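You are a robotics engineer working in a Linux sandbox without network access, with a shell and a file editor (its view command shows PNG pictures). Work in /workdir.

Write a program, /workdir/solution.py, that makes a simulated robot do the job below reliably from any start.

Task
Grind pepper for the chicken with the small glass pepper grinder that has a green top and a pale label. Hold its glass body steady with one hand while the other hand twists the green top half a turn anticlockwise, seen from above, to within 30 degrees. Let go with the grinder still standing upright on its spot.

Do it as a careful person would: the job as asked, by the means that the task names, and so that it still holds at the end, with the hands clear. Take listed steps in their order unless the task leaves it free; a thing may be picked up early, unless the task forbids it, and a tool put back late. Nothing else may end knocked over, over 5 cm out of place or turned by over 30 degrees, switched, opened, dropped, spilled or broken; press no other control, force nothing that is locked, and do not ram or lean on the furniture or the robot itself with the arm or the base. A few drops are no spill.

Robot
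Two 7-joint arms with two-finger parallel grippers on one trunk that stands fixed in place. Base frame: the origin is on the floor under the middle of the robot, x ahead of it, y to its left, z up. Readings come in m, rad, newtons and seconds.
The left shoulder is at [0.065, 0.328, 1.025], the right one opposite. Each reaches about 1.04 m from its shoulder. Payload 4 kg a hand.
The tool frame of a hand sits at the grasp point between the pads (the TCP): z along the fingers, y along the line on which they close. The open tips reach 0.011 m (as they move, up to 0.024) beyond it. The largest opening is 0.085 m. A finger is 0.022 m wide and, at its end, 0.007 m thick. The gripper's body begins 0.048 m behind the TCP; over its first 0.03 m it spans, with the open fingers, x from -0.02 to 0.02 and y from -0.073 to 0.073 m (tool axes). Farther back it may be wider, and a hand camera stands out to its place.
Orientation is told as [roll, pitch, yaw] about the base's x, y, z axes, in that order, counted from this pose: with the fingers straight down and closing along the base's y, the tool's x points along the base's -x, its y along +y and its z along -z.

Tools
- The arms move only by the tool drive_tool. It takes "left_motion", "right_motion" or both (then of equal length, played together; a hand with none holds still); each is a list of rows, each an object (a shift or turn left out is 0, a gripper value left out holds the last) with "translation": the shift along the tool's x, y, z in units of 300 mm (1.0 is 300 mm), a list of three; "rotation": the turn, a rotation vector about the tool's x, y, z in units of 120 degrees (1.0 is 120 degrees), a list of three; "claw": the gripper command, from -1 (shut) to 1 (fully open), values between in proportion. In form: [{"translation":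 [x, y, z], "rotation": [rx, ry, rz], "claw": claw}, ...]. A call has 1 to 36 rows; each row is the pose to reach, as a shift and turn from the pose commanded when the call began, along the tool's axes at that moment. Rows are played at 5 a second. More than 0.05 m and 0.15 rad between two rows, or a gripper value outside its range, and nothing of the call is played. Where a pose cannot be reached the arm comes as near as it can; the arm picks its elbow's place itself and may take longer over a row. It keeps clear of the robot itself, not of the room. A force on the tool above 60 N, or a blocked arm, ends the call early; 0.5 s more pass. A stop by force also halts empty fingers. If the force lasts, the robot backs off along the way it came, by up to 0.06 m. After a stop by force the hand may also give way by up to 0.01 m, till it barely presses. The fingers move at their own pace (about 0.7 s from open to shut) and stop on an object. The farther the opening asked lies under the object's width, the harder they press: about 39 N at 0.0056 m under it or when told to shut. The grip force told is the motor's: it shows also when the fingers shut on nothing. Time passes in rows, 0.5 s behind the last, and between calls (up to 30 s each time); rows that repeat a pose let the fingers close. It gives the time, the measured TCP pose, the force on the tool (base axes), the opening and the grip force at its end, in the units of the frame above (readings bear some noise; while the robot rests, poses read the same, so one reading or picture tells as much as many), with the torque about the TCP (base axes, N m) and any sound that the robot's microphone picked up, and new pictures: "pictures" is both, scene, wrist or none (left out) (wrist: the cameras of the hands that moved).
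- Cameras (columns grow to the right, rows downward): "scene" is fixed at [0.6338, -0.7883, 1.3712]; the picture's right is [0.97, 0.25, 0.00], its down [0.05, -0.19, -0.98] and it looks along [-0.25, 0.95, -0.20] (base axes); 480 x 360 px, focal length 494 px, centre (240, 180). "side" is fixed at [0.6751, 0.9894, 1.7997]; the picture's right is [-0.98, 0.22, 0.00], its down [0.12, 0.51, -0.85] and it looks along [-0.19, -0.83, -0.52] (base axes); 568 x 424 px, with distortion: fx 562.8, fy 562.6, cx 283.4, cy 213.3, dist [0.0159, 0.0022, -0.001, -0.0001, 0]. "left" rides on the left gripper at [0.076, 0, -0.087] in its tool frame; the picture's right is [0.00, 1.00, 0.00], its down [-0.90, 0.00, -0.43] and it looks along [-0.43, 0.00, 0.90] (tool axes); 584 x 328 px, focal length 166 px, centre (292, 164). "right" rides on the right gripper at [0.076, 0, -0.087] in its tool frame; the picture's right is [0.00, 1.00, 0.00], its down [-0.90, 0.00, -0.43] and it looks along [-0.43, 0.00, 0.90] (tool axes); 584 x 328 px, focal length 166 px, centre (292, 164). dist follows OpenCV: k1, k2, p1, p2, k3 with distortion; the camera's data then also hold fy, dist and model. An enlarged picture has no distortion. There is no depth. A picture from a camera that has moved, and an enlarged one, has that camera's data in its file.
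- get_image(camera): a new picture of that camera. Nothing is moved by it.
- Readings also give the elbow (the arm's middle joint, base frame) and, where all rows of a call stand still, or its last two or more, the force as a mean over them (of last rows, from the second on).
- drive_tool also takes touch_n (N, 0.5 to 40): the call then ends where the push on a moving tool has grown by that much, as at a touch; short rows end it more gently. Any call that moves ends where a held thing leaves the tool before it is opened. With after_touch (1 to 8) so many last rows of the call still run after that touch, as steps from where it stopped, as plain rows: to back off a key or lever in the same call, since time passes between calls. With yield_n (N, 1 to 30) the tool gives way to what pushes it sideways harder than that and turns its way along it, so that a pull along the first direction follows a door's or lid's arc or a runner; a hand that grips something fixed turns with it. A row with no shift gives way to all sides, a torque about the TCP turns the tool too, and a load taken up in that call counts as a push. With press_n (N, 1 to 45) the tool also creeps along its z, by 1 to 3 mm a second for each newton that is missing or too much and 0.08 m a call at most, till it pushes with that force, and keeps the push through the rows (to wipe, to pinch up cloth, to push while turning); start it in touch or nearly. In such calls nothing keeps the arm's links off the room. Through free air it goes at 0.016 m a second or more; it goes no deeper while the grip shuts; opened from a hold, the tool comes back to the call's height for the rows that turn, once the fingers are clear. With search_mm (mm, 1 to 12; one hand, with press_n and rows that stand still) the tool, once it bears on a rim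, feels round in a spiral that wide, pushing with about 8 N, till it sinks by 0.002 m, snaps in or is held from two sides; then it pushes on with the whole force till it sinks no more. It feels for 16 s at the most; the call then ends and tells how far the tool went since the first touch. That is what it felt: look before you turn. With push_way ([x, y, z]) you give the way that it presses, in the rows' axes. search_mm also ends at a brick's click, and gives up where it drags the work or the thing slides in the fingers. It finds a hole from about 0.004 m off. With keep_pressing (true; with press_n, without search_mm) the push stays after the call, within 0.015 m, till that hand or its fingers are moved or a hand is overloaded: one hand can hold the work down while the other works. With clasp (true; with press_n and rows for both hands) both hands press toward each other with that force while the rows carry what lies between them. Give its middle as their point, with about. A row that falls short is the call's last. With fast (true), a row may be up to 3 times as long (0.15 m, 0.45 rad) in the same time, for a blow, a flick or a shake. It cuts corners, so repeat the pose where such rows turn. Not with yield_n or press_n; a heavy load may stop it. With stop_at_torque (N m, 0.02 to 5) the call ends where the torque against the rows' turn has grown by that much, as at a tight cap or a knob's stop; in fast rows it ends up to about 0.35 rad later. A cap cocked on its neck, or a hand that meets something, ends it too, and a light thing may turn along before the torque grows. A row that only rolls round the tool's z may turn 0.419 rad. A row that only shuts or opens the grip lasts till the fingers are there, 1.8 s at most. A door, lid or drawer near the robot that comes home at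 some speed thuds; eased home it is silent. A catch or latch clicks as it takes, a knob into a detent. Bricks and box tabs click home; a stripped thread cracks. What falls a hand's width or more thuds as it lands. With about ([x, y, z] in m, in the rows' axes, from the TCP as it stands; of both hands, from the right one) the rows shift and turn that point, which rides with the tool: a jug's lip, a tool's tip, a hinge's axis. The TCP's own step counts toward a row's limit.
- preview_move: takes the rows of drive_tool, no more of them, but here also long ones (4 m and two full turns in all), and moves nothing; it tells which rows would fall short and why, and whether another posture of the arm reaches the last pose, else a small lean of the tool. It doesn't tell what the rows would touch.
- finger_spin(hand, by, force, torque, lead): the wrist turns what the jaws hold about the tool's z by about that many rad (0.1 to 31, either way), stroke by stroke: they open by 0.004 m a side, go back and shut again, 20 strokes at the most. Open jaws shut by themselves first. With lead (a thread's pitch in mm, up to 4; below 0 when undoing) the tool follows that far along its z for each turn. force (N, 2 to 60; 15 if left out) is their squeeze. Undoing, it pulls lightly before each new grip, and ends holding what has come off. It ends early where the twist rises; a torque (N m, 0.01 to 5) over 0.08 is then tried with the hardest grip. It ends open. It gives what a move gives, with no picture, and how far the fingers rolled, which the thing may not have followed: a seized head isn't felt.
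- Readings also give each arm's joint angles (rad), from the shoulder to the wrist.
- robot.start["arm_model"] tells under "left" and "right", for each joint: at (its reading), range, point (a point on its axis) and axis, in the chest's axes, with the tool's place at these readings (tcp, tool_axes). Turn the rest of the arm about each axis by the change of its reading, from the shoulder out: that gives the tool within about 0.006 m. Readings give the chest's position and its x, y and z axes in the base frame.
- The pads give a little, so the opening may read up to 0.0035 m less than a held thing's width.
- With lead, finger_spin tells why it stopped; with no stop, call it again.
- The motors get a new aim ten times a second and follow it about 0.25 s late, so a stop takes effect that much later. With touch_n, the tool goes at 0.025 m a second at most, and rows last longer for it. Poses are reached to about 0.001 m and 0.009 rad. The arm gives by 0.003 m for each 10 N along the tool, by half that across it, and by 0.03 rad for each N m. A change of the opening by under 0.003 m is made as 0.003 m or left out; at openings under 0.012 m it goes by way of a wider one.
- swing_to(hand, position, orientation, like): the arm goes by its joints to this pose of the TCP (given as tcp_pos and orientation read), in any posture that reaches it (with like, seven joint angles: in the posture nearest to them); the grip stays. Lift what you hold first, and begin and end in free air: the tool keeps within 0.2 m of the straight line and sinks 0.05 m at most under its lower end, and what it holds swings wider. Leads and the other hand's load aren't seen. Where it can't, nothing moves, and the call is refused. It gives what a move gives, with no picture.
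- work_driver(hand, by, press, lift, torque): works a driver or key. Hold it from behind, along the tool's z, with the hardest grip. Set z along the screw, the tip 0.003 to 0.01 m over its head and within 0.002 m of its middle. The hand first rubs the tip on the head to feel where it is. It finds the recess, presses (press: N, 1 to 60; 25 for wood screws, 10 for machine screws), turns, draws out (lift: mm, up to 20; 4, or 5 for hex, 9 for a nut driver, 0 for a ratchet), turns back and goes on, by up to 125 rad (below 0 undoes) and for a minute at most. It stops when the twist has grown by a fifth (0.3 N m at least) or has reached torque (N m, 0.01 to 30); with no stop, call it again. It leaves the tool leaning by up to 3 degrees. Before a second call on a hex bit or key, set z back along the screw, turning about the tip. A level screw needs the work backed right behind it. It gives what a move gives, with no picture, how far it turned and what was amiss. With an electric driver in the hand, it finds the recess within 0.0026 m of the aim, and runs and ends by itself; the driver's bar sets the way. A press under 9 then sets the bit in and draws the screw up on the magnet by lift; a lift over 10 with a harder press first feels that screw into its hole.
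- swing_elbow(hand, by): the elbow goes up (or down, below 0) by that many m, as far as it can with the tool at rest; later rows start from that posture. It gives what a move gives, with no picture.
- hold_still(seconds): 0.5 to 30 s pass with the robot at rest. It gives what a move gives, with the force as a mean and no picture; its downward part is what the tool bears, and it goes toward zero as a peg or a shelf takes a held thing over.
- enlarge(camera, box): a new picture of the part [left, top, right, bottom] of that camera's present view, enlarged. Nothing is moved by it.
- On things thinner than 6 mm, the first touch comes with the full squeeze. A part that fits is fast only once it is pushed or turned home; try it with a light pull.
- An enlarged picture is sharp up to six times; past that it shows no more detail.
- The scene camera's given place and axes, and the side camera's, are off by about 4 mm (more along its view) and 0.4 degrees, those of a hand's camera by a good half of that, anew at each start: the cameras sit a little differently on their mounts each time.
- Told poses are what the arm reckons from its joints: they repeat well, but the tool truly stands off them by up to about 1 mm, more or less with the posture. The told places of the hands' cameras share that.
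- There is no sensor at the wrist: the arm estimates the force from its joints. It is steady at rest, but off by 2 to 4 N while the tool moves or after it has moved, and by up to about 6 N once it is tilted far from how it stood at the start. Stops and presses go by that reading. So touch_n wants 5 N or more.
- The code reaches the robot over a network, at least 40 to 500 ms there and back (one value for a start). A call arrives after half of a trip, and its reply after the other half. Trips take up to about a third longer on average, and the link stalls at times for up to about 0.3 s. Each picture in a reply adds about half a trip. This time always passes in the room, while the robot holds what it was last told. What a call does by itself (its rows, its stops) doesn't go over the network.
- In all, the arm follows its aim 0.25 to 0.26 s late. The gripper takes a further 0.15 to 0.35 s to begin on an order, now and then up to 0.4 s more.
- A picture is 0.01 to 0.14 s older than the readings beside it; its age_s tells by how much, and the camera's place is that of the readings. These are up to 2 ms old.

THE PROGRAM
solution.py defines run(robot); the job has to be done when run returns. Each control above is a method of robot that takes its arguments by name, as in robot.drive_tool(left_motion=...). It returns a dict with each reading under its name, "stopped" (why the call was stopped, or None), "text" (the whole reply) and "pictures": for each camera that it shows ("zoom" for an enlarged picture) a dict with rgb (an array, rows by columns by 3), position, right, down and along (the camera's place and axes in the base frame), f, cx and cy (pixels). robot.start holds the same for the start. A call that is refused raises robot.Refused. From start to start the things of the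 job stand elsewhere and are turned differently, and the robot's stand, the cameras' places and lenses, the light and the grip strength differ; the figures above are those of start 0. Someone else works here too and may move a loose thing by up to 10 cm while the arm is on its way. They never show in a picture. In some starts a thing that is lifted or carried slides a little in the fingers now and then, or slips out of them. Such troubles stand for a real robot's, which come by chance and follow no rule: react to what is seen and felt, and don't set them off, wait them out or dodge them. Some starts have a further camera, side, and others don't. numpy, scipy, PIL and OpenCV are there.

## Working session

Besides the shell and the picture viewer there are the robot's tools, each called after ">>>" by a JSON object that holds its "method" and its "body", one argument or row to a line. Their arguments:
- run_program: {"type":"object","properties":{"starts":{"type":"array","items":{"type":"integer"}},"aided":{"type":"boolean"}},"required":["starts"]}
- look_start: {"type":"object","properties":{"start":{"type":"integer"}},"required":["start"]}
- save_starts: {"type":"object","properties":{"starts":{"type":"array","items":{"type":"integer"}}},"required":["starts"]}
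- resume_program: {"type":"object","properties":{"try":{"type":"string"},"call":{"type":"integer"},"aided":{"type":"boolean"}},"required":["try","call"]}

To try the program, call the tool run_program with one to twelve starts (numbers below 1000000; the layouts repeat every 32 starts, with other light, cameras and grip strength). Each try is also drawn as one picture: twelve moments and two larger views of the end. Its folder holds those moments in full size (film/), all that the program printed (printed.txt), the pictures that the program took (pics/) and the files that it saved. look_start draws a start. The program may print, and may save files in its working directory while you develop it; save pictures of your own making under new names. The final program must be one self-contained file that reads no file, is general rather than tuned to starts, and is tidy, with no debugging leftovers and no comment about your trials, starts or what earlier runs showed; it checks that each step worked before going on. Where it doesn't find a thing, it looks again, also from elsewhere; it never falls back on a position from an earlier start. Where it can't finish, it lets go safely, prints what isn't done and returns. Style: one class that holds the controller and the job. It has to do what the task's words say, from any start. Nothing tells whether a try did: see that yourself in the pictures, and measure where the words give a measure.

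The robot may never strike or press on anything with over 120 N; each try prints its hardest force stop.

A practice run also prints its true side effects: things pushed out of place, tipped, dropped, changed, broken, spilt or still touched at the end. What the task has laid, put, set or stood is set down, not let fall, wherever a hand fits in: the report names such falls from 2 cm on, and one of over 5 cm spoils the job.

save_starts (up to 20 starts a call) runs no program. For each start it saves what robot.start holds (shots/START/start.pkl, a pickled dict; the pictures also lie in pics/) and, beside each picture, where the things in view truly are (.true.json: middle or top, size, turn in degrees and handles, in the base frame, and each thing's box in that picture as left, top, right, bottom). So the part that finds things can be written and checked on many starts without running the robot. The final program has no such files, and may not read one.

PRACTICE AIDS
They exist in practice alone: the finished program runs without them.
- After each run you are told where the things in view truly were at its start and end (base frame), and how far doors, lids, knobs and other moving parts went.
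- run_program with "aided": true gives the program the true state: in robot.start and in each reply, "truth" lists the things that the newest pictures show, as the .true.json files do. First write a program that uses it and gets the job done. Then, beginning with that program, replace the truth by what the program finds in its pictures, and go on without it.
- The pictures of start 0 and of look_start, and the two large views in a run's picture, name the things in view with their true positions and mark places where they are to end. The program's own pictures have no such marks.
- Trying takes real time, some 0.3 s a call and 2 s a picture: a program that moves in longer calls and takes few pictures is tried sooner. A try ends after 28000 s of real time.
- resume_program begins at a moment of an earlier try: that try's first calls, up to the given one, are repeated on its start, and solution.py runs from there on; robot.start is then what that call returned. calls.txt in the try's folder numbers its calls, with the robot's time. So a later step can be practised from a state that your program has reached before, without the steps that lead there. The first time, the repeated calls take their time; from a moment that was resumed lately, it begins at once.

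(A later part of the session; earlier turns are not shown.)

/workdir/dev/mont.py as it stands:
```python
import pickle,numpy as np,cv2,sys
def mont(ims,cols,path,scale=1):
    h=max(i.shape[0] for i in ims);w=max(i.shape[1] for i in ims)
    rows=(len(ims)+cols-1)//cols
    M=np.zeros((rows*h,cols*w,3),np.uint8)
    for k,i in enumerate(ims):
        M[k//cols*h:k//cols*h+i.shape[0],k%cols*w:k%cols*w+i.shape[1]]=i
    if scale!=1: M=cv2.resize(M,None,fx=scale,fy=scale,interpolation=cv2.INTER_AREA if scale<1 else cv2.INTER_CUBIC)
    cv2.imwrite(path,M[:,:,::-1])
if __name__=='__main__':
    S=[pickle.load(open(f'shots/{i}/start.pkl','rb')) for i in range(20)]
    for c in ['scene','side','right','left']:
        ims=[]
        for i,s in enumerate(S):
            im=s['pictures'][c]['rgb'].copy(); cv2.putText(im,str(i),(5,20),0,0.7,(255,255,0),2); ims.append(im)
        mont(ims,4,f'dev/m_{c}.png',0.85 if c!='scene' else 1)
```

View /workdir/dev/o.png

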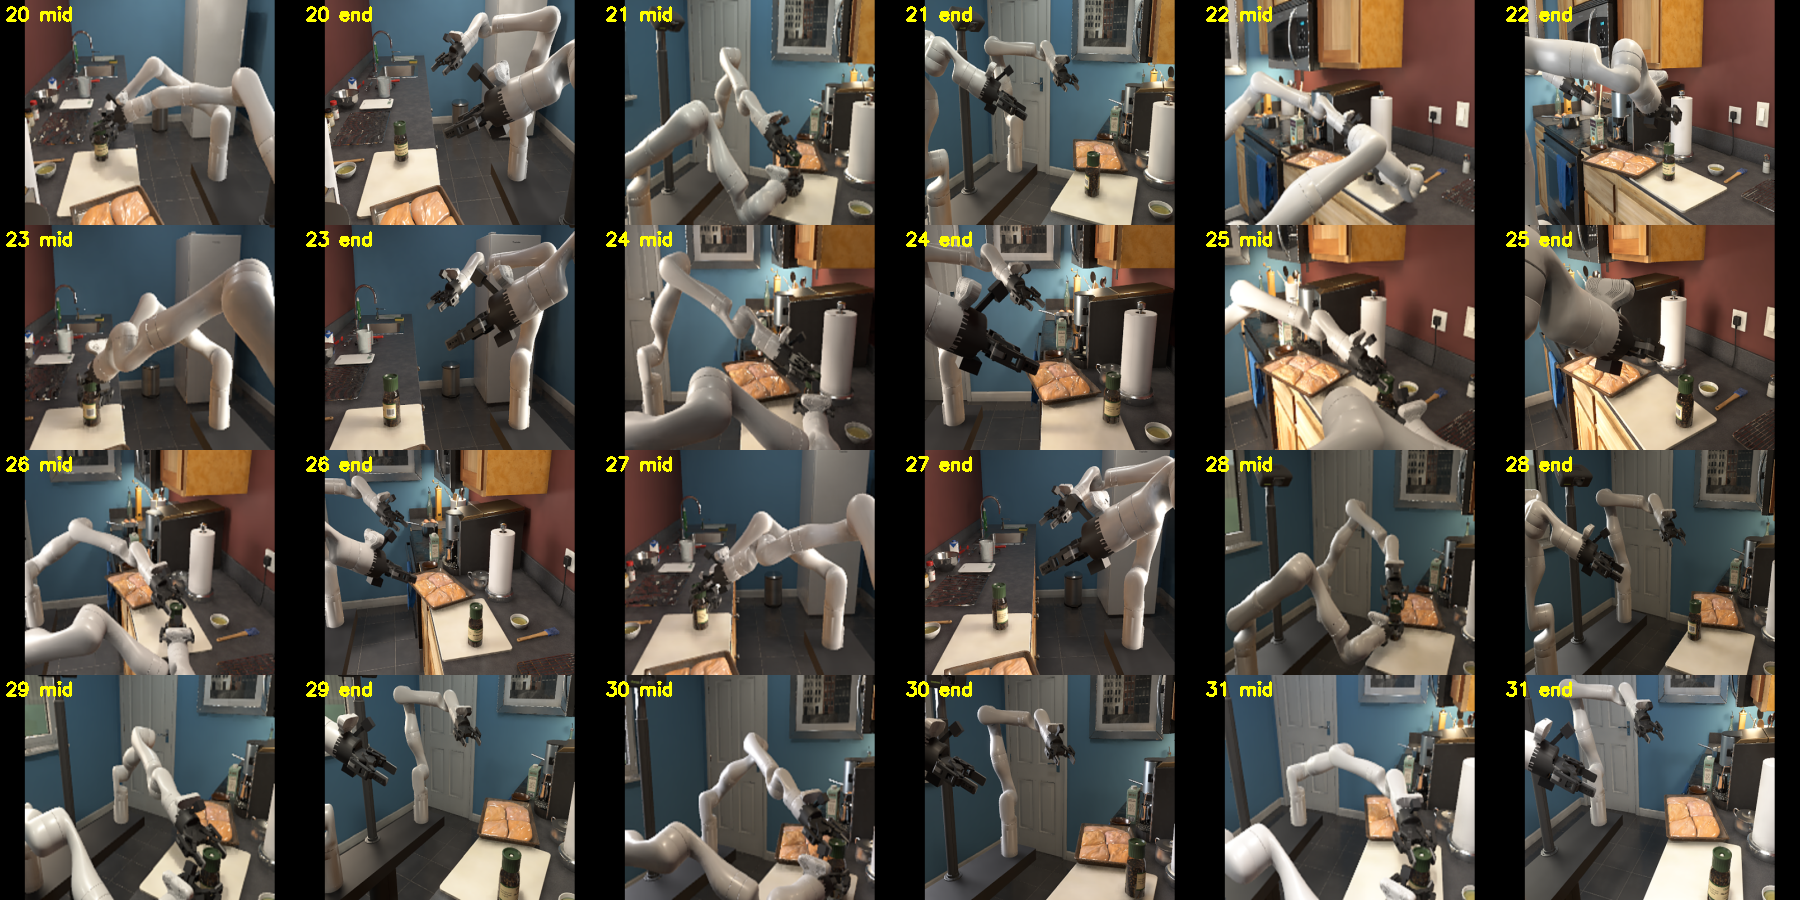

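>>> {"method": "run_program", "body": {
  "starts": [100000,200006,300008,400012,500013,600015,700016,800018,900001,900031,64005,96014]
}}

```text
start 100000: the program ran to its end; ended at 101 s after 35 calls; force stops 0; side effects: none; picture: runs/009_start100000/film.png
truly, at the start (base frame, m): pepper grinder middle [0.608, -0.053, 0.985], turned 173.0 degrees; grinder head middle [0.608, -0.053, 1.061], turned to -0.0 degrees (shut 0.0, open 360.0); chicken breast middle [0.546, 0.286, 0.935]; chicken breast middle [0.542, 0.417, 0.929]; baking sheet middle [0.619, 0.276, 0.932], turned -72.0 degrees; chicken breast middle [0.655, 0.355, 0.935]; chicken breast middle [0.606, 0.143, 0.938]; brown dish middle [0.614, 0.564, 0.928], turned -90.0 degrees; chicken breast middle [0.701, 0.201, 0.936]; hot water knob middle [0.779, 0.452, 1.173], turned to 0.0 degrees (shut 0.0, open 90.0); carton cap middle [0.662, 0.669, 1.088], turned -90.0 degrees
truly, at the end (base frame, m): pepper grinder middle [0.607, -0.055, 0.985], turned 175.0 degrees; grinder head middle [0.607, -0.055, 1.061], turned to 179.7 degrees (shut 0.0, open 360.0); chicken breast middle [0.546, 0.286, 0.935]; chicken breast middle [0.606, 0.143, 0.938]; baking sheet middle [0.619, 0.277, 0.932], turned -73.0 degrees; chicken breast middle [0.542, 0.417, 0.929]; chicken breast middle [0.655, 0.355, 0.935]; chicken breast middle [0.701, 0.201, 0.936]; hot water knob middle [0.779, 0.452, 1.173], turned to 0.0 degrees (shut 0.0, open 90.0)
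truly, parts that move: grinder head turns from 0 (shut) to 360 (open) degrees: -0 at the start, -0 to 179.7 on the way, 179.7 at the end; hot water knob turns from 0 (shut) to 90 (open) degrees: 0 at the start, 0 to 0 on the way, 0 at the end; mixing drawer slides from 0 (shut) to 420 (open) mm: 0 at the start, 0 to 0 on the way, 0 at the end
Done: the top is turned by 180 degrees, and the grinder stands on its spot.

start 200006: the program ran to its end; ended at 92 s after 39 calls; force stops 0; side effects: none; picture: runs/009_start200006/film.png
truly, at the start (base frame, m): pepper grinder middle [0.868, -0.11, 0.985], turned -17.0 degrees; grinder head middle [0.868, -0.11, 1.061], turned to -0.0 degrees (shut 0.0, open 360.0); chicken breast middle [0.596, 0.286, 0.935]; chicken breast middle [0.592, 0.417, 0.929]; baking sheet middle [0.669, 0.276, 0.932], turned -72.0 degrees; chicken breast middle [0.705, 0.355, 0.935]; chicken breast middle [0.656, 0.143, 0.938]; brown dish middle [0.664, 0.564, 0.928], turned -90.0 degrees; chicken breast middle [0.751, 0.201, 0.936]
truly, at the end (base frame, m): pepper grinder middle [0.866, -0.109, 0.985], turned -15.0 degrees; grinder head middle [0.866, -0.109, 1.061], turned to 176.7 degrees (shut 0.0, open 360.0); chicken breast middle [0.596, 0.286, 0.935]; chicken breast middle [0.656, 0.143, 0.938]; baking sheet middle [0.669, 0.277, 0.932], turned -73.0 degrees; chicken breast middle [0.592, 0.417, 0.929]; chicken breast middle [0.705, 0.355, 0.935]; chicken breast middle [0.751, 0.201, 0.936]; hot water knob middle [0.829, 0.452, 1.173], turned to 0.0 degrees (shut 0.0, open 90.0)
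truly, parts that move: grinder head turns from 0 (shut) to 360 (open) degrees: -0 at the start, -0.1 to 176.7 on the way, 176.7 at the end; hot water knob turns from 0 (shut) to 90 (open) degrees: 0 at the start, 0 to 0 on the way, 0 at the end; mixing drawer slides from 0 (shut) to 420 (open) mm: 0 at the start, 0 to 0 on the way, 0 at the end; dial turns from 0 (shut) to 355 (open) degrees: 0 at the start, 0 to 0 on the way, 0 at the end
Done: the top is turned by 180 degrees, and the grinder stands on its spot.

start 300008: the program ran to its end; ended at 89 s after 35 calls; force stops 0; side effects: none; picture: runs/009_start300008/film.png
truly, at the start (base frame, m): pepper grinder middle [0.738, -0.101, 0.985], turned 91.0 degrees; grinder head middle [0.738, -0.101, 1.061], turned to -0.0 degrees (shut 0.0, open 360.0); chicken breast middle [0.596, 0.286, 0.935]; chicken breast middle [0.592, 0.417, 0.929]; baking sheet middle [0.669, 0.276, 0.932], turned -72.0 degrees; chicken breast middle [0.705, 0.355, 0.935]; chicken breast middle [0.656, 0.143, 0.938]; brown dish middle [0.664, 0.564, 0.928], turned -90.0 degrees; chicken breast middle [0.751, 0.201, 0.936]
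truly, at the end (base frame, m): pepper grinder middle [0.738, -0.102, 0.985], turned 90.0 degrees; grinder head middle [0.738, -0.102, 1.061], turned to 178.9 degrees (shut 0.0, open 360.0); chicken breast middle [0.596, 0.286, 0.935]; chicken breast middle [0.656, 0.143, 0.938]; baking sheet middle [0.669, 0.277, 0.932], turned -73.0 degrees; chicken breast middle [0.592, 0.417, 0.929]; chicken breast middle [0.705, 0.355, 0.935]; chicken breast middle [0.751, 0.201, 0.936]; hot water knob middle [0.829, 0.452, 1.173], turned to 0.0 degrees (shut 0.0, open 90.0)
truly, parts that move: grinder head turns from 0 (shut) to 360 (open) degrees: -0 at the start, -0 to 178.9 on the way, 178.9 at the end; hot water knob turns from 0 (shut) to 90 (open) degrees: 0 at the start, 0 to 0 on the way, 0 at the end; cutlery drawer slides from 0 (shut) to 420 (open) mm: 0 at the start, 0 to 0 on the way, 0 at the end
Done: the top is turned by 179 degrees, and the grinder stands on its spot.

start 400012: the program ran to its end; ended at 96 s after 35 calls; force stops 0; side effects: none; picture: runs/009_start400012/film.png
truly, at the start (base frame, m): pepper grinder middle [0.661, -0.087, 0.985], turned 40.0 degrees; grinder head middle [0.661, -0.087, 1.061], turned to -0.0 degrees (shut 0.0, open 360.0); chicken breast middle [0.596, 0.286, 0.935]; chicken breast middle [0.592, 0.417, 0.929]; baking sheet middle [0.669, 0.276, 0.932], turned -72.0 degrees; chicken breast middle [0.705, 0.355, 0.935]; chicken breast middle [0.656, 0.143, 0.938]; brown dish middle [0.664, 0.564, 0.928], turned -90.0 degrees; chicken breast middle [0.751, 0.201, 0.936]
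truly, at the end (base frame, m): pepper grinder middle [0.659, -0.088, 0.985], turned 40.0 degrees; grinder head middle [0.659, -0.088, 1.061], turned to 179.6 degrees (shut 0.0, open 360.0); chicken breast middle [0.596, 0.286, 0.935]; chicken breast middle [0.656, 0.143, 0.938]; baking sheet middle [0.669, 0.277, 0.932], turned -73.0 degrees; chicken breast middle [0.592, 0.417, 0.929]; chicken breast middle [0.705, 0.355, 0.935]; chicken breast middle [0.751, 0.201, 0.936]; hot water knob middle [0.829, 0.452, 1.173], turned to 0.0 degrees (shut 0.0, open 90.0)
truly, parts that move: grinder head turns from 0 (shut) to 360 (open) degrees: -0 at the start, -0 to 179.6 on the way, 179.6 at the end; hot water knob turns from 0 (shut) to 90 (open) degrees: 0 at the start, 0 to 0 on the way, 0 at the end; mixing drawer slides from 0 (shut) to 420 (open) mm: 0 at the start, 0 to 0 on the way, 0 at the end
Done: the top is turned by 179 degrees, and the grinder stands on its spot.

start 500013: the program ran to its end; ended at 91 s after 35 calls; force stops 0; side effects: none; picture: runs/009_start500013/film.png
truly, at the start (base frame, m): pepper grinder middle [0.629, -0.049, 0.985], turned -71.0 degrees; grinder head middle [0.629, -0.049, 1.061], turned to -0.0 degrees (shut 0.0, open 360.0); chicken breast middle [0.546, 0.286, 0.935]; chicken breast middle [0.542, 0.417, 0.929]; baking sheet middle [0.619, 0.276, 0.932], turned -72.0 degrees; chicken breast middle [0.655, 0.355, 0.935]; chicken breast middle [0.606, 0.143, 0.938]; brown dish middle [0.614, 0.564, 0.928], turned -90.0 degrees; chicken breast middle [0.701, 0.201, 0.936]; hot water knob middle [0.779, 0.452, 1.173], turned to 0.0 degrees (shut 0.0, open 90.0); carton cap middle [0.662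, 0.669, 1.088], turned -90.0 degrees
truly, at the end (base frame, m): pepper grinder middle [0.626, -0.048, 0.985], turned -71.0 degrees; grinder head middle [0.626, -0.048, 1.061], turned to 180.0 degrees (shut 0.0, open 360.0); chicken breast middle [0.546, 0.286, 0.935]; chicken breast middle [0.606, 0.143, 0.938]; baking sheet middle [0.619, 0.277, 0.932], turned -73.0 degrees; chicken breast middle [0.542, 0.417, 0.929]; chicken breast middle [0.655, 0.355, 0.935]; chicken breast middle [0.701, 0.201, 0.936]; hot water knob middle [0.779, 0.452, 1.173], turned to 0.0 degrees (shut 0.0, open 90.0)
truly, parts that move: grinder head turns from 0 (shut) to 360 (open) degrees: -0 at the start, -0 to 180 on the way, 180 at the end; hot water knob turns from 0 (shut) to 90 (open) degrees: 0 at the start, 0 to 0 on the way, 0 at the end; mixing drawer slides from 0 (shut) to 420 (open) mm: 0 at the start, 0 to 0 on the way, 0 at the end
Done: the top is turned by 179 degrees, and the grinder stands on its spot.

start 600015: the program ran to its end; ended at 85 s after 35 calls; force stops 0; side effects: none; picture: runs/009_start600015/film.png
truly, at the start (base frame, m): pepper grinder middle [0.808, -0.057, 0.985], turned -95.0 degrees; grinder head middle [0.808, -0.057, 1.061], turned to -0.0 degrees (shut 0.0, open 360.0); chicken breast middle [0.546, 0.286, 0.935]; chicken breast middle [0.542, 0.417, 0.929]; baking sheet middle [0.619, 0.276, 0.932], turned -72.0 degrees; chicken breast middle [0.655, 0.355, 0.935]; chicken breast middle [0.606, 0.143, 0.938]; brown dish middle [0.614, 0.564, 0.928], turned -90.0 degrees; chicken breast middle [0.701, 0.201, 0.936]; hot water knob middle [0.779, 0.452, 1.173], turned to 0.0 degrees (shut 0.0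, open 90.0); carton cap middle [0.662, 0.669, 1.088], turned -90.0 degrees
truly, at the end (base frame, m): pepper grinder middle [0.806, -0.057, 0.985], turned -93.0 degrees; grinder head middle [0.806, -0.057, 1.061], turned to 175.7 degrees (shut 0.0, open 360.0); chicken breast middle [0.546, 0.286, 0.935]; chicken breast middle [0.606, 0.143, 0.938]; baking sheet middle [0.619, 0.277, 0.932], turned -73.0 degrees; chicken breast middle [0.542, 0.417, 0.929]; chicken breast middle [0.655, 0.355, 0.935]; chicken breast middle [0.701, 0.201, 0.936]; hot water knob middle [0.779, 0.452, 1.173], turned to 0.0 degrees (shut 0.0, open 90.0)
truly, parts that move: grinder head turns from 0 (shut) to 360 (open) degrees: -0 at the start, -0.3 to 175.7 on the way, 175.7 at the end; hot water knob turns from 0 (shut) to 90 (open) degrees: 0 at the start, 0 to 0 on the way, 0 at the end
Done: the top is turned by 178 degrees, and the grinder stands on its spot.

start 700016: the program ran to its end; ended at 85 s after 35 calls; force stops 0; side effects: none; picture: runs/009_start700016/film.png
truly, at the start (base frame, m): pepper grinder middle [0.694, -0.038, 0.985], turned -162.0 degrees; grinder head middle [0.694, -0.038, 1.061], turned to -0.0 degrees (shut 0.0, open 360.0); chicken breast middle [0.596, 0.286, 0.935]; chicken breast middle [0.592, 0.417, 0.929]; baking sheet middle [0.669, 0.276, 0.932], turned -72.0 degrees; chicken breast middle [0.705, 0.355, 0.935]; chicken breast middle [0.656, 0.143, 0.938]; brown dish middle [0.664, 0.564, 0.928], turned -90.0 degrees; chicken breast middle [0.751, 0.201, 0.936]
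truly, at the end (base frame, m): pepper grinder middle [0.695, -0.039, 0.985], turned -163.0 degrees; grinder head middle [0.695, -0.039, 1.061], turned to 177.5 degrees (shut 0.0, open 360.0); chicken breast middle [0.596, 0.286, 0.935]; chicken breast middle [0.656, 0.143, 0.938]; baking sheet middle [0.669, 0.277, 0.932], turned -73.0 degrees; chicken breast middle [0.592, 0.417, 0.929]; chicken breast middle [0.705, 0.355, 0.935]; chicken breast middle [0.751, 0.201, 0.936]; hot water knob middle [0.829, 0.452, 1.173], turned to 0.0 degrees (shut 0.0, open 90.0)
truly, parts that move: grinder head turns from 0 (shut) to 360 (open) degrees: -0 at the start, -0.2 to 177.5 on the way, 177.5 at the end; hot water knob turns from 0 (shut) to 90 (open) degrees: 0 at the start, 0 to 0 on the way, 0 at the end; mixing drawer slides from 0 (shut) to 420 (open) mm: 0 at the start, 0 to 0 on the way, 0 at the end
Done: the top is turned by 178 degrees, and the grinder stands on its spot.

start 800018: the program ran to its end; ended at 102 s after 35 calls; force stops 0; side effects: none; picture: runs/009_start800018/film.png
truly, at the start (base frame, m): pepper grinder middle [0.803, -0.066, 0.985], turned 171.0 degrees; grinder head middle [0.803, -0.066, 1.061], turned to -0.0 degrees (shut 0.0, open 360.0); chicken breast middle [0.596, 0.336, 0.935]; chicken breast middle [0.592, 0.467, 0.929]; baking sheet middle [0.669, 0.326, 0.932], turned -72.0 degrees; chicken breast middle [0.656, 0.193, 0.938]; chicken breast middle [0.705, 0.405, 0.935]; chicken breast middle [0.751, 0.251, 0.936]
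truly, at the end (base frame, m): pepper grinder middle [0.799, -0.066, 0.985], turned 174.0 degrees; grinder head middle [0.799, -0.066, 1.061], turned to 177.4 degrees (shut 0.0, open 360.0); chicken breast middle [0.596, 0.336, 0.935]; chicken breast middle [0.656, 0.193, 0.938]; baking sheet middle [0.669, 0.327, 0.932], turned -73.0 degrees; chicken breast middle [0.751, 0.251, 0.936]; chicken breast middle [0.592, 0.467, 0.929]; chicken breast middle [0.705, 0.405, 0.935]
truly, parts that move: grinder head turns from 0 (shut) to 360 (open) degrees: -0 at the start, -0 to 177.4 on the way, 177.4 at the end
Done: the top is turned by 179 degrees, and the grinder stands on its spot.

start 900001: the program ran to its end; ended at 98 s after 35 calls; force stops 0; side effects: none; picture: runs/009_start900001/film.png
truly, at the start (base frame, m): pepper grinder middle [0.545, -0.138, 0.985], turned -73.0 degrees; grinder head middle [0.545, -0.138, 1.061], turned to -0.0 degrees (shut 0.0, open 360.0); chicken breast middle [0.492, 0.367, 0.929]; chicken breast middle [0.496, 0.236, 0.935]; baking sheet middle [0.569, 0.226, 0.932], turned -72.0 degrees; chicken breast middle [0.605, 0.305, 0.935]; brown dish middle [0.564, 0.514, 0.928], turned -90.0 degrees; chicken breast middle [0.556, 0.093, 0.938]; hot water knob middle [0.729, 0.402, 1.173], turned to 0.0 degrees (shut 0.0, open 90.0); chicken breast middle [0.651, 0.151, 0.936]; steel milk jug middle [0.702, 0.484, 0.998], turned -85.0 degrees; stock carton middle [0.612, 0.619, 1.002], turned -90.0 degrees; cutting board middle [0.655, -0.12, 0.919], turned -90.0 degrees; drip grid middle [0.717, 0.501, 0.955], turned -90.0 degrees; drip tray middle [0.717, 0.501, 0.934], turned -90.0 degrees
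truly, at the end (base frame, m): pepper grinder middle [0.543, -0.138, 0.985], turned -72.0 degrees; grinder head middle [0.543, -0.138, 1.061], turned to 177.3 degrees (shut 0.0, open 360.0); chicken breast middle [0.496, 0.236, 0.935]; hot water knob middle [0.729, 0.402, 1.173], turned to 0.0 degrees (shut 0.0, open 90.0); baking sheet middle [0.569, 0.227, 0.932], turned -73.0 degrees; chicken breast middle [0.556, 0.093, 0.938]; chicken breast middle [0.605, 0.305, 0.935]; chicken breast middle [0.492, 0.367, 0.929]; chicken breast middle [0.651, 0.151, 0.936]; cutting board middle [0.656, -0.12, 0.919], turned -90.0 degrees; steel milk jug middle [0.702, 0.484, 0.998], turned -85.0 degrees; brown dish middle [0.564, 0.514, 0.928], turned -90.0 degrees; sugar bowl lid middle [0.836, 0.22, 0.981], turned 10.0 degrees
truly, parts that move: grinder head turns from 0 (shut) to 360 (open) degrees: -0 at the start, -0.7 to 177.3 on the way, 177.3 at the end; hot water knob turns from 0 (shut) to 90 (open) degrees: 0 at the start, 0 to 0 on the way, 0 at the end; mixing drawer slides from 0 (shut) to 420 (open) mm: 0 at the start, 0 to 0 on the way, 0 at the end
Done: the top is turned by 179 degrees, and the grinder stands on its spot.

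start 900031: the program ran to its end; ended at 116 s after 43 calls; force stops 0; side effects: none; picture: runs/009_start900031/film.png
truly, at the start (base frame, m): pepper grinder middle [0.829, -0.225, 0.985], turned 69.0 degrees; grinder head middle [0.829, -0.225, 1.061], turned to -0.0 degrees (shut 0.0, open 360.0); chicken breast middle [0.592, 0.367, 0.929]; chicken breast middle [0.596, 0.236, 0.935]; baking sheet middle [0.669, 0.226, 0.932], turned -72.0 degrees; chicken breast middle [0.705, 0.305, 0.935]; brown dish middle [0.664, 0.514, 0.928], turned -90.0 degrees; chicken breast middle [0.656, 0.093, 0.938]; carton cap middle [0.712, 0.619, 1.088], turned -90.0 degrees
truly, at the end (base frame, m): pepper grinder middle [0.829, -0.226, 0.985], turned 69.0 degrees; grinder head middle [0.829, -0.226, 1.061], turned to 179.6 degrees (shut 0.0, open 360.0); chicken breast middle [0.596, 0.236, 0.935]; chicken breast middle [0.592, 0.367, 0.929]; baking sheet middle [0.669, 0.227, 0.932], turned -73.0 degrees; chicken breast middle [0.656, 0.093, 0.938]; chicken breast middle [0.705, 0.305, 0.935]; hot water knob middle [0.829, 0.402, 1.173], turned to 0.0 degrees (shut 0.0, open 90.0); chicken breast middle [0.751, 0.151, 0.936]
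truly, parts that move: grinder head turns from 0 (shut) to 360 (open) degrees: -0 at the start, -0 to 179.6 on the way, 179.6 at the end; hot water knob turns from 0 (shut) to 90 (open) degrees: 0 at the start, 0 to 0 on the way, 0 at the end; cutlery drawer slides from 0 (shut) to 420 (open) mm: 0 at the start, 0 to 0 on the way, 0 at the end; dial turns from 0 (shut) to 355 (open) degrees: 0 at the start, 0 to 0 on the way, 0 at the end
Done: the top is turned by 180 degrees, and the grinder stands on its spot.

start 64005: the program ran to its end; ended at 94 s after 35 calls; force stops 0; side effects: none; picture: runs/009_start64005/film.png
truly, at the start (base frame, m): pepper grinder middle [0.546, 0.011, 0.985], turned -45.0 degrees; grinder head middle [0.546, 0.011, 1.061], turned to -0.0 degrees (shut 0.0, open 360.0); chicken breast middle [0.496, 0.336, 0.935]; chicken breast middle [0.492, 0.467, 0.929]; baking sheet middle [0.569, 0.326, 0.932], turned -72.0 degrees; chicken breast middle [0.556, 0.193, 0.938]; chicken breast middle [0.605, 0.405, 0.935]; chicken breast middle [0.651, 0.251, 0.936]; brown dish middle [0.564, 0.614, 0.928], turned -90.0 degrees; steel milk jug middle [0.702, 0.584, 0.998], turned -85.0 degrees
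truly, at the end (base frame, m): pepper grinder middle [0.546, 0.01, 0.985], turned -45.0 degrees; grinder head middle [0.546, 0.01, 1.061], turned to 178.2 degrees (shut 0.0, open 360.0); chicken breast middle [0.556, 0.193, 0.938]; chicken breast middle [0.496, 0.336, 0.935]; baking sheet middle [0.569, 0.327, 0.932], turned -73.0 degrees; chicken breast middle [0.651, 0.251, 0.936]; hot water knob middle [0.729, 0.502, 1.173], turned to 0.0 degrees (shut 0.0, open 90.0); chicken breast middle [0.605, 0.405, 0.935]; chicken breast middle [0.492, 0.467, 0.929]; cutting board middle [0.656, -0.02, 0.919], turned -90.0 degrees
truly, parts that move: grinder head turns from 0 (shut) to 360 (open) degrees: -0 at the start, -0 to 178.2 on the way, 178.2 at the end; hot water knob turns from 0 (shut) to 90 (open) degrees: 0 at the start, 0 to 0 on the way, 0 at the end; mixing drawer slides from 0 (shut) to 420 (open) mm: 0 at the start, 0 to 0 on the way, 0 at the end
Done: the top is turned by 180 degrees, and the grinder stands on its spot.

start 96014: the program ran to its end; ended at 104 s after 35 calls; force stops 0; side effects: none; picture: runs/009_start96014/film.png
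truly, at the start (base frame, m): pepper grinder middle [0.608, -0.23, 0.985], turned 108.0 degrees; grinder head middle [0.608, -0.23, 1.061], turned to -0.0 degrees (shut 0.0, open 360.0); chicken breast middle [0.496, 0.286, 0.935]; chicken breast middle [0.492, 0.417, 0.929]; baking sheet middle [0.569, 0.276, 0.932], turned -72.0 degrees; chicken breast middle [0.605, 0.355, 0.935]; chicken breast middle [0.556, 0.143, 0.938]; brown dish middle [0.564, 0.564, 0.928], turned -90.0 degrees; chicken breast middle [0.651, 0.201, 0.936]; carton cap middle [0.612, 0.669, 1.088], turned -90.0 degrees; steel milk jug middle [0.702, 0.534, 0.998], turned -85.0 degrees; stock carton middle [0.612, 0.669, 1.002], turned -90.0 degrees; cutting board middle [0.655, -0.07, 0.919], turned -90.0 degrees; drip grid middle [0.717, 0.551, 0.955], turned -90.0 degrees
truly, at the end (base frame, m): pepper grinder middle [0.604, -0.229, 0.985], turned 108.0 degrees; grinder head middle [0.604, -0.229, 1.061], turned to 178.7 degrees (shut 0.0, open 360.0); chicken breast middle [0.496, 0.286, 0.935]; chicken breast middle [0.556, 0.143, 0.938]; baking sheet middle [0.569, 0.277, 0.932], turned -73.0 degrees; hot water knob middle [0.729, 0.452, 1.173], turned to 0.0 degrees (shut 0.0, open 90.0); chicken breast middle [0.651, 0.201, 0.936]; chicken breast middle [0.605, 0.355, 0.935]; chicken breast middle [0.492, 0.417, 0.929]
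truly, parts that move: grinder head turns from 0 (shut) to 360 (open) degrees: -0 at the start, -0.5 to 178.7 on the way, 178.7 at the end; hot water knob turns from 0 (shut) to 90 (open) degrees: 0 at the start, 0 to 0 on the way, 0 at the end; cutlery drawer slides from 0 (shut) to 420 (open) mm: 0 at the start, 0 to 0 on the way, 0 at the end; mixing drawer slides from 0 (shut) to 420 (open) mm: 0 at the start, 0 to 0 on the way, 0 at the end
Done: the top is turned by 179 degrees, and the grinder stands on its spot.
```

```bash
cd /workdir && md5sum solution.py runs/008_start20/solution.py runs/009_start64005/solution.py && python - <<'E'
import glob,cv2,sys
sys.path.insert(0,'dev')
from mont import mont
ims=[]
for d in sorted(glob.glob('runs/009_*')):
    f=sorted(glob.glob(d+'/film/*.png'))
    im=cv2.resize(cv2.imread(f[-1])[:,:,::-1],(280,210),interpolation=cv2.INTER_AREA).copy()
    cv2.putText(im,d.split('start')[1],(5,20),0,.6,(255,255,0),2); ims.append(im)
mont(ims,4,'dev/o.png')
E
```

```text
926399e9f387f21819fa75b5dbfd70d3  solution.py
926399e9f387f21819fa75b5dbfd70d3  runs/008_start20/solution.py
926399e9f387f21819fa75b5dbfd70d3  runs/009_start64005/solution.py
```

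View /workdir/dev/o.png

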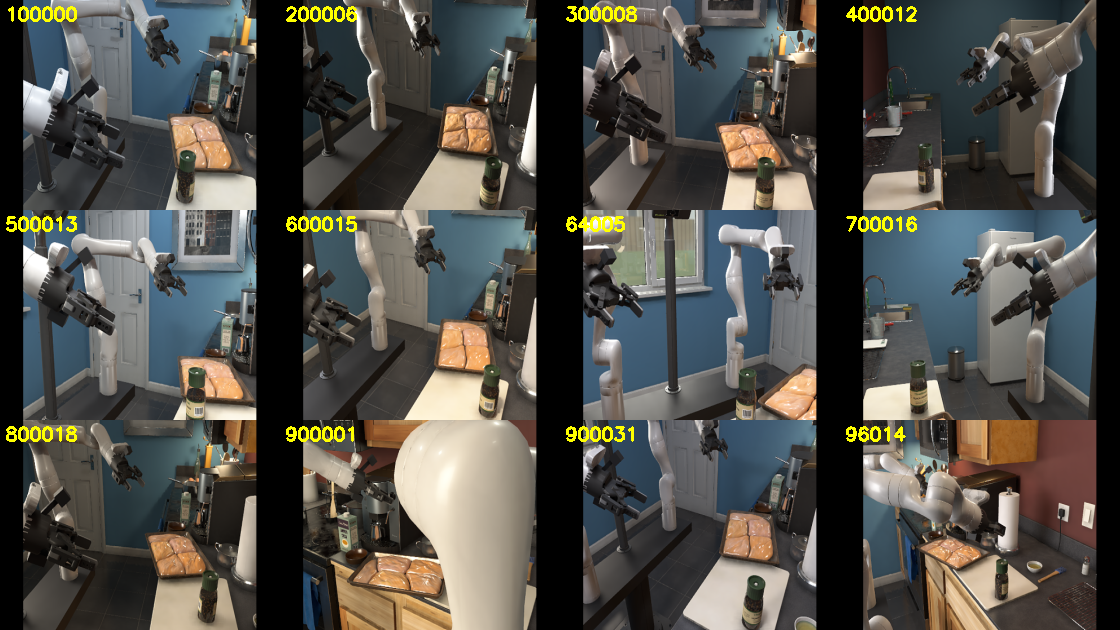

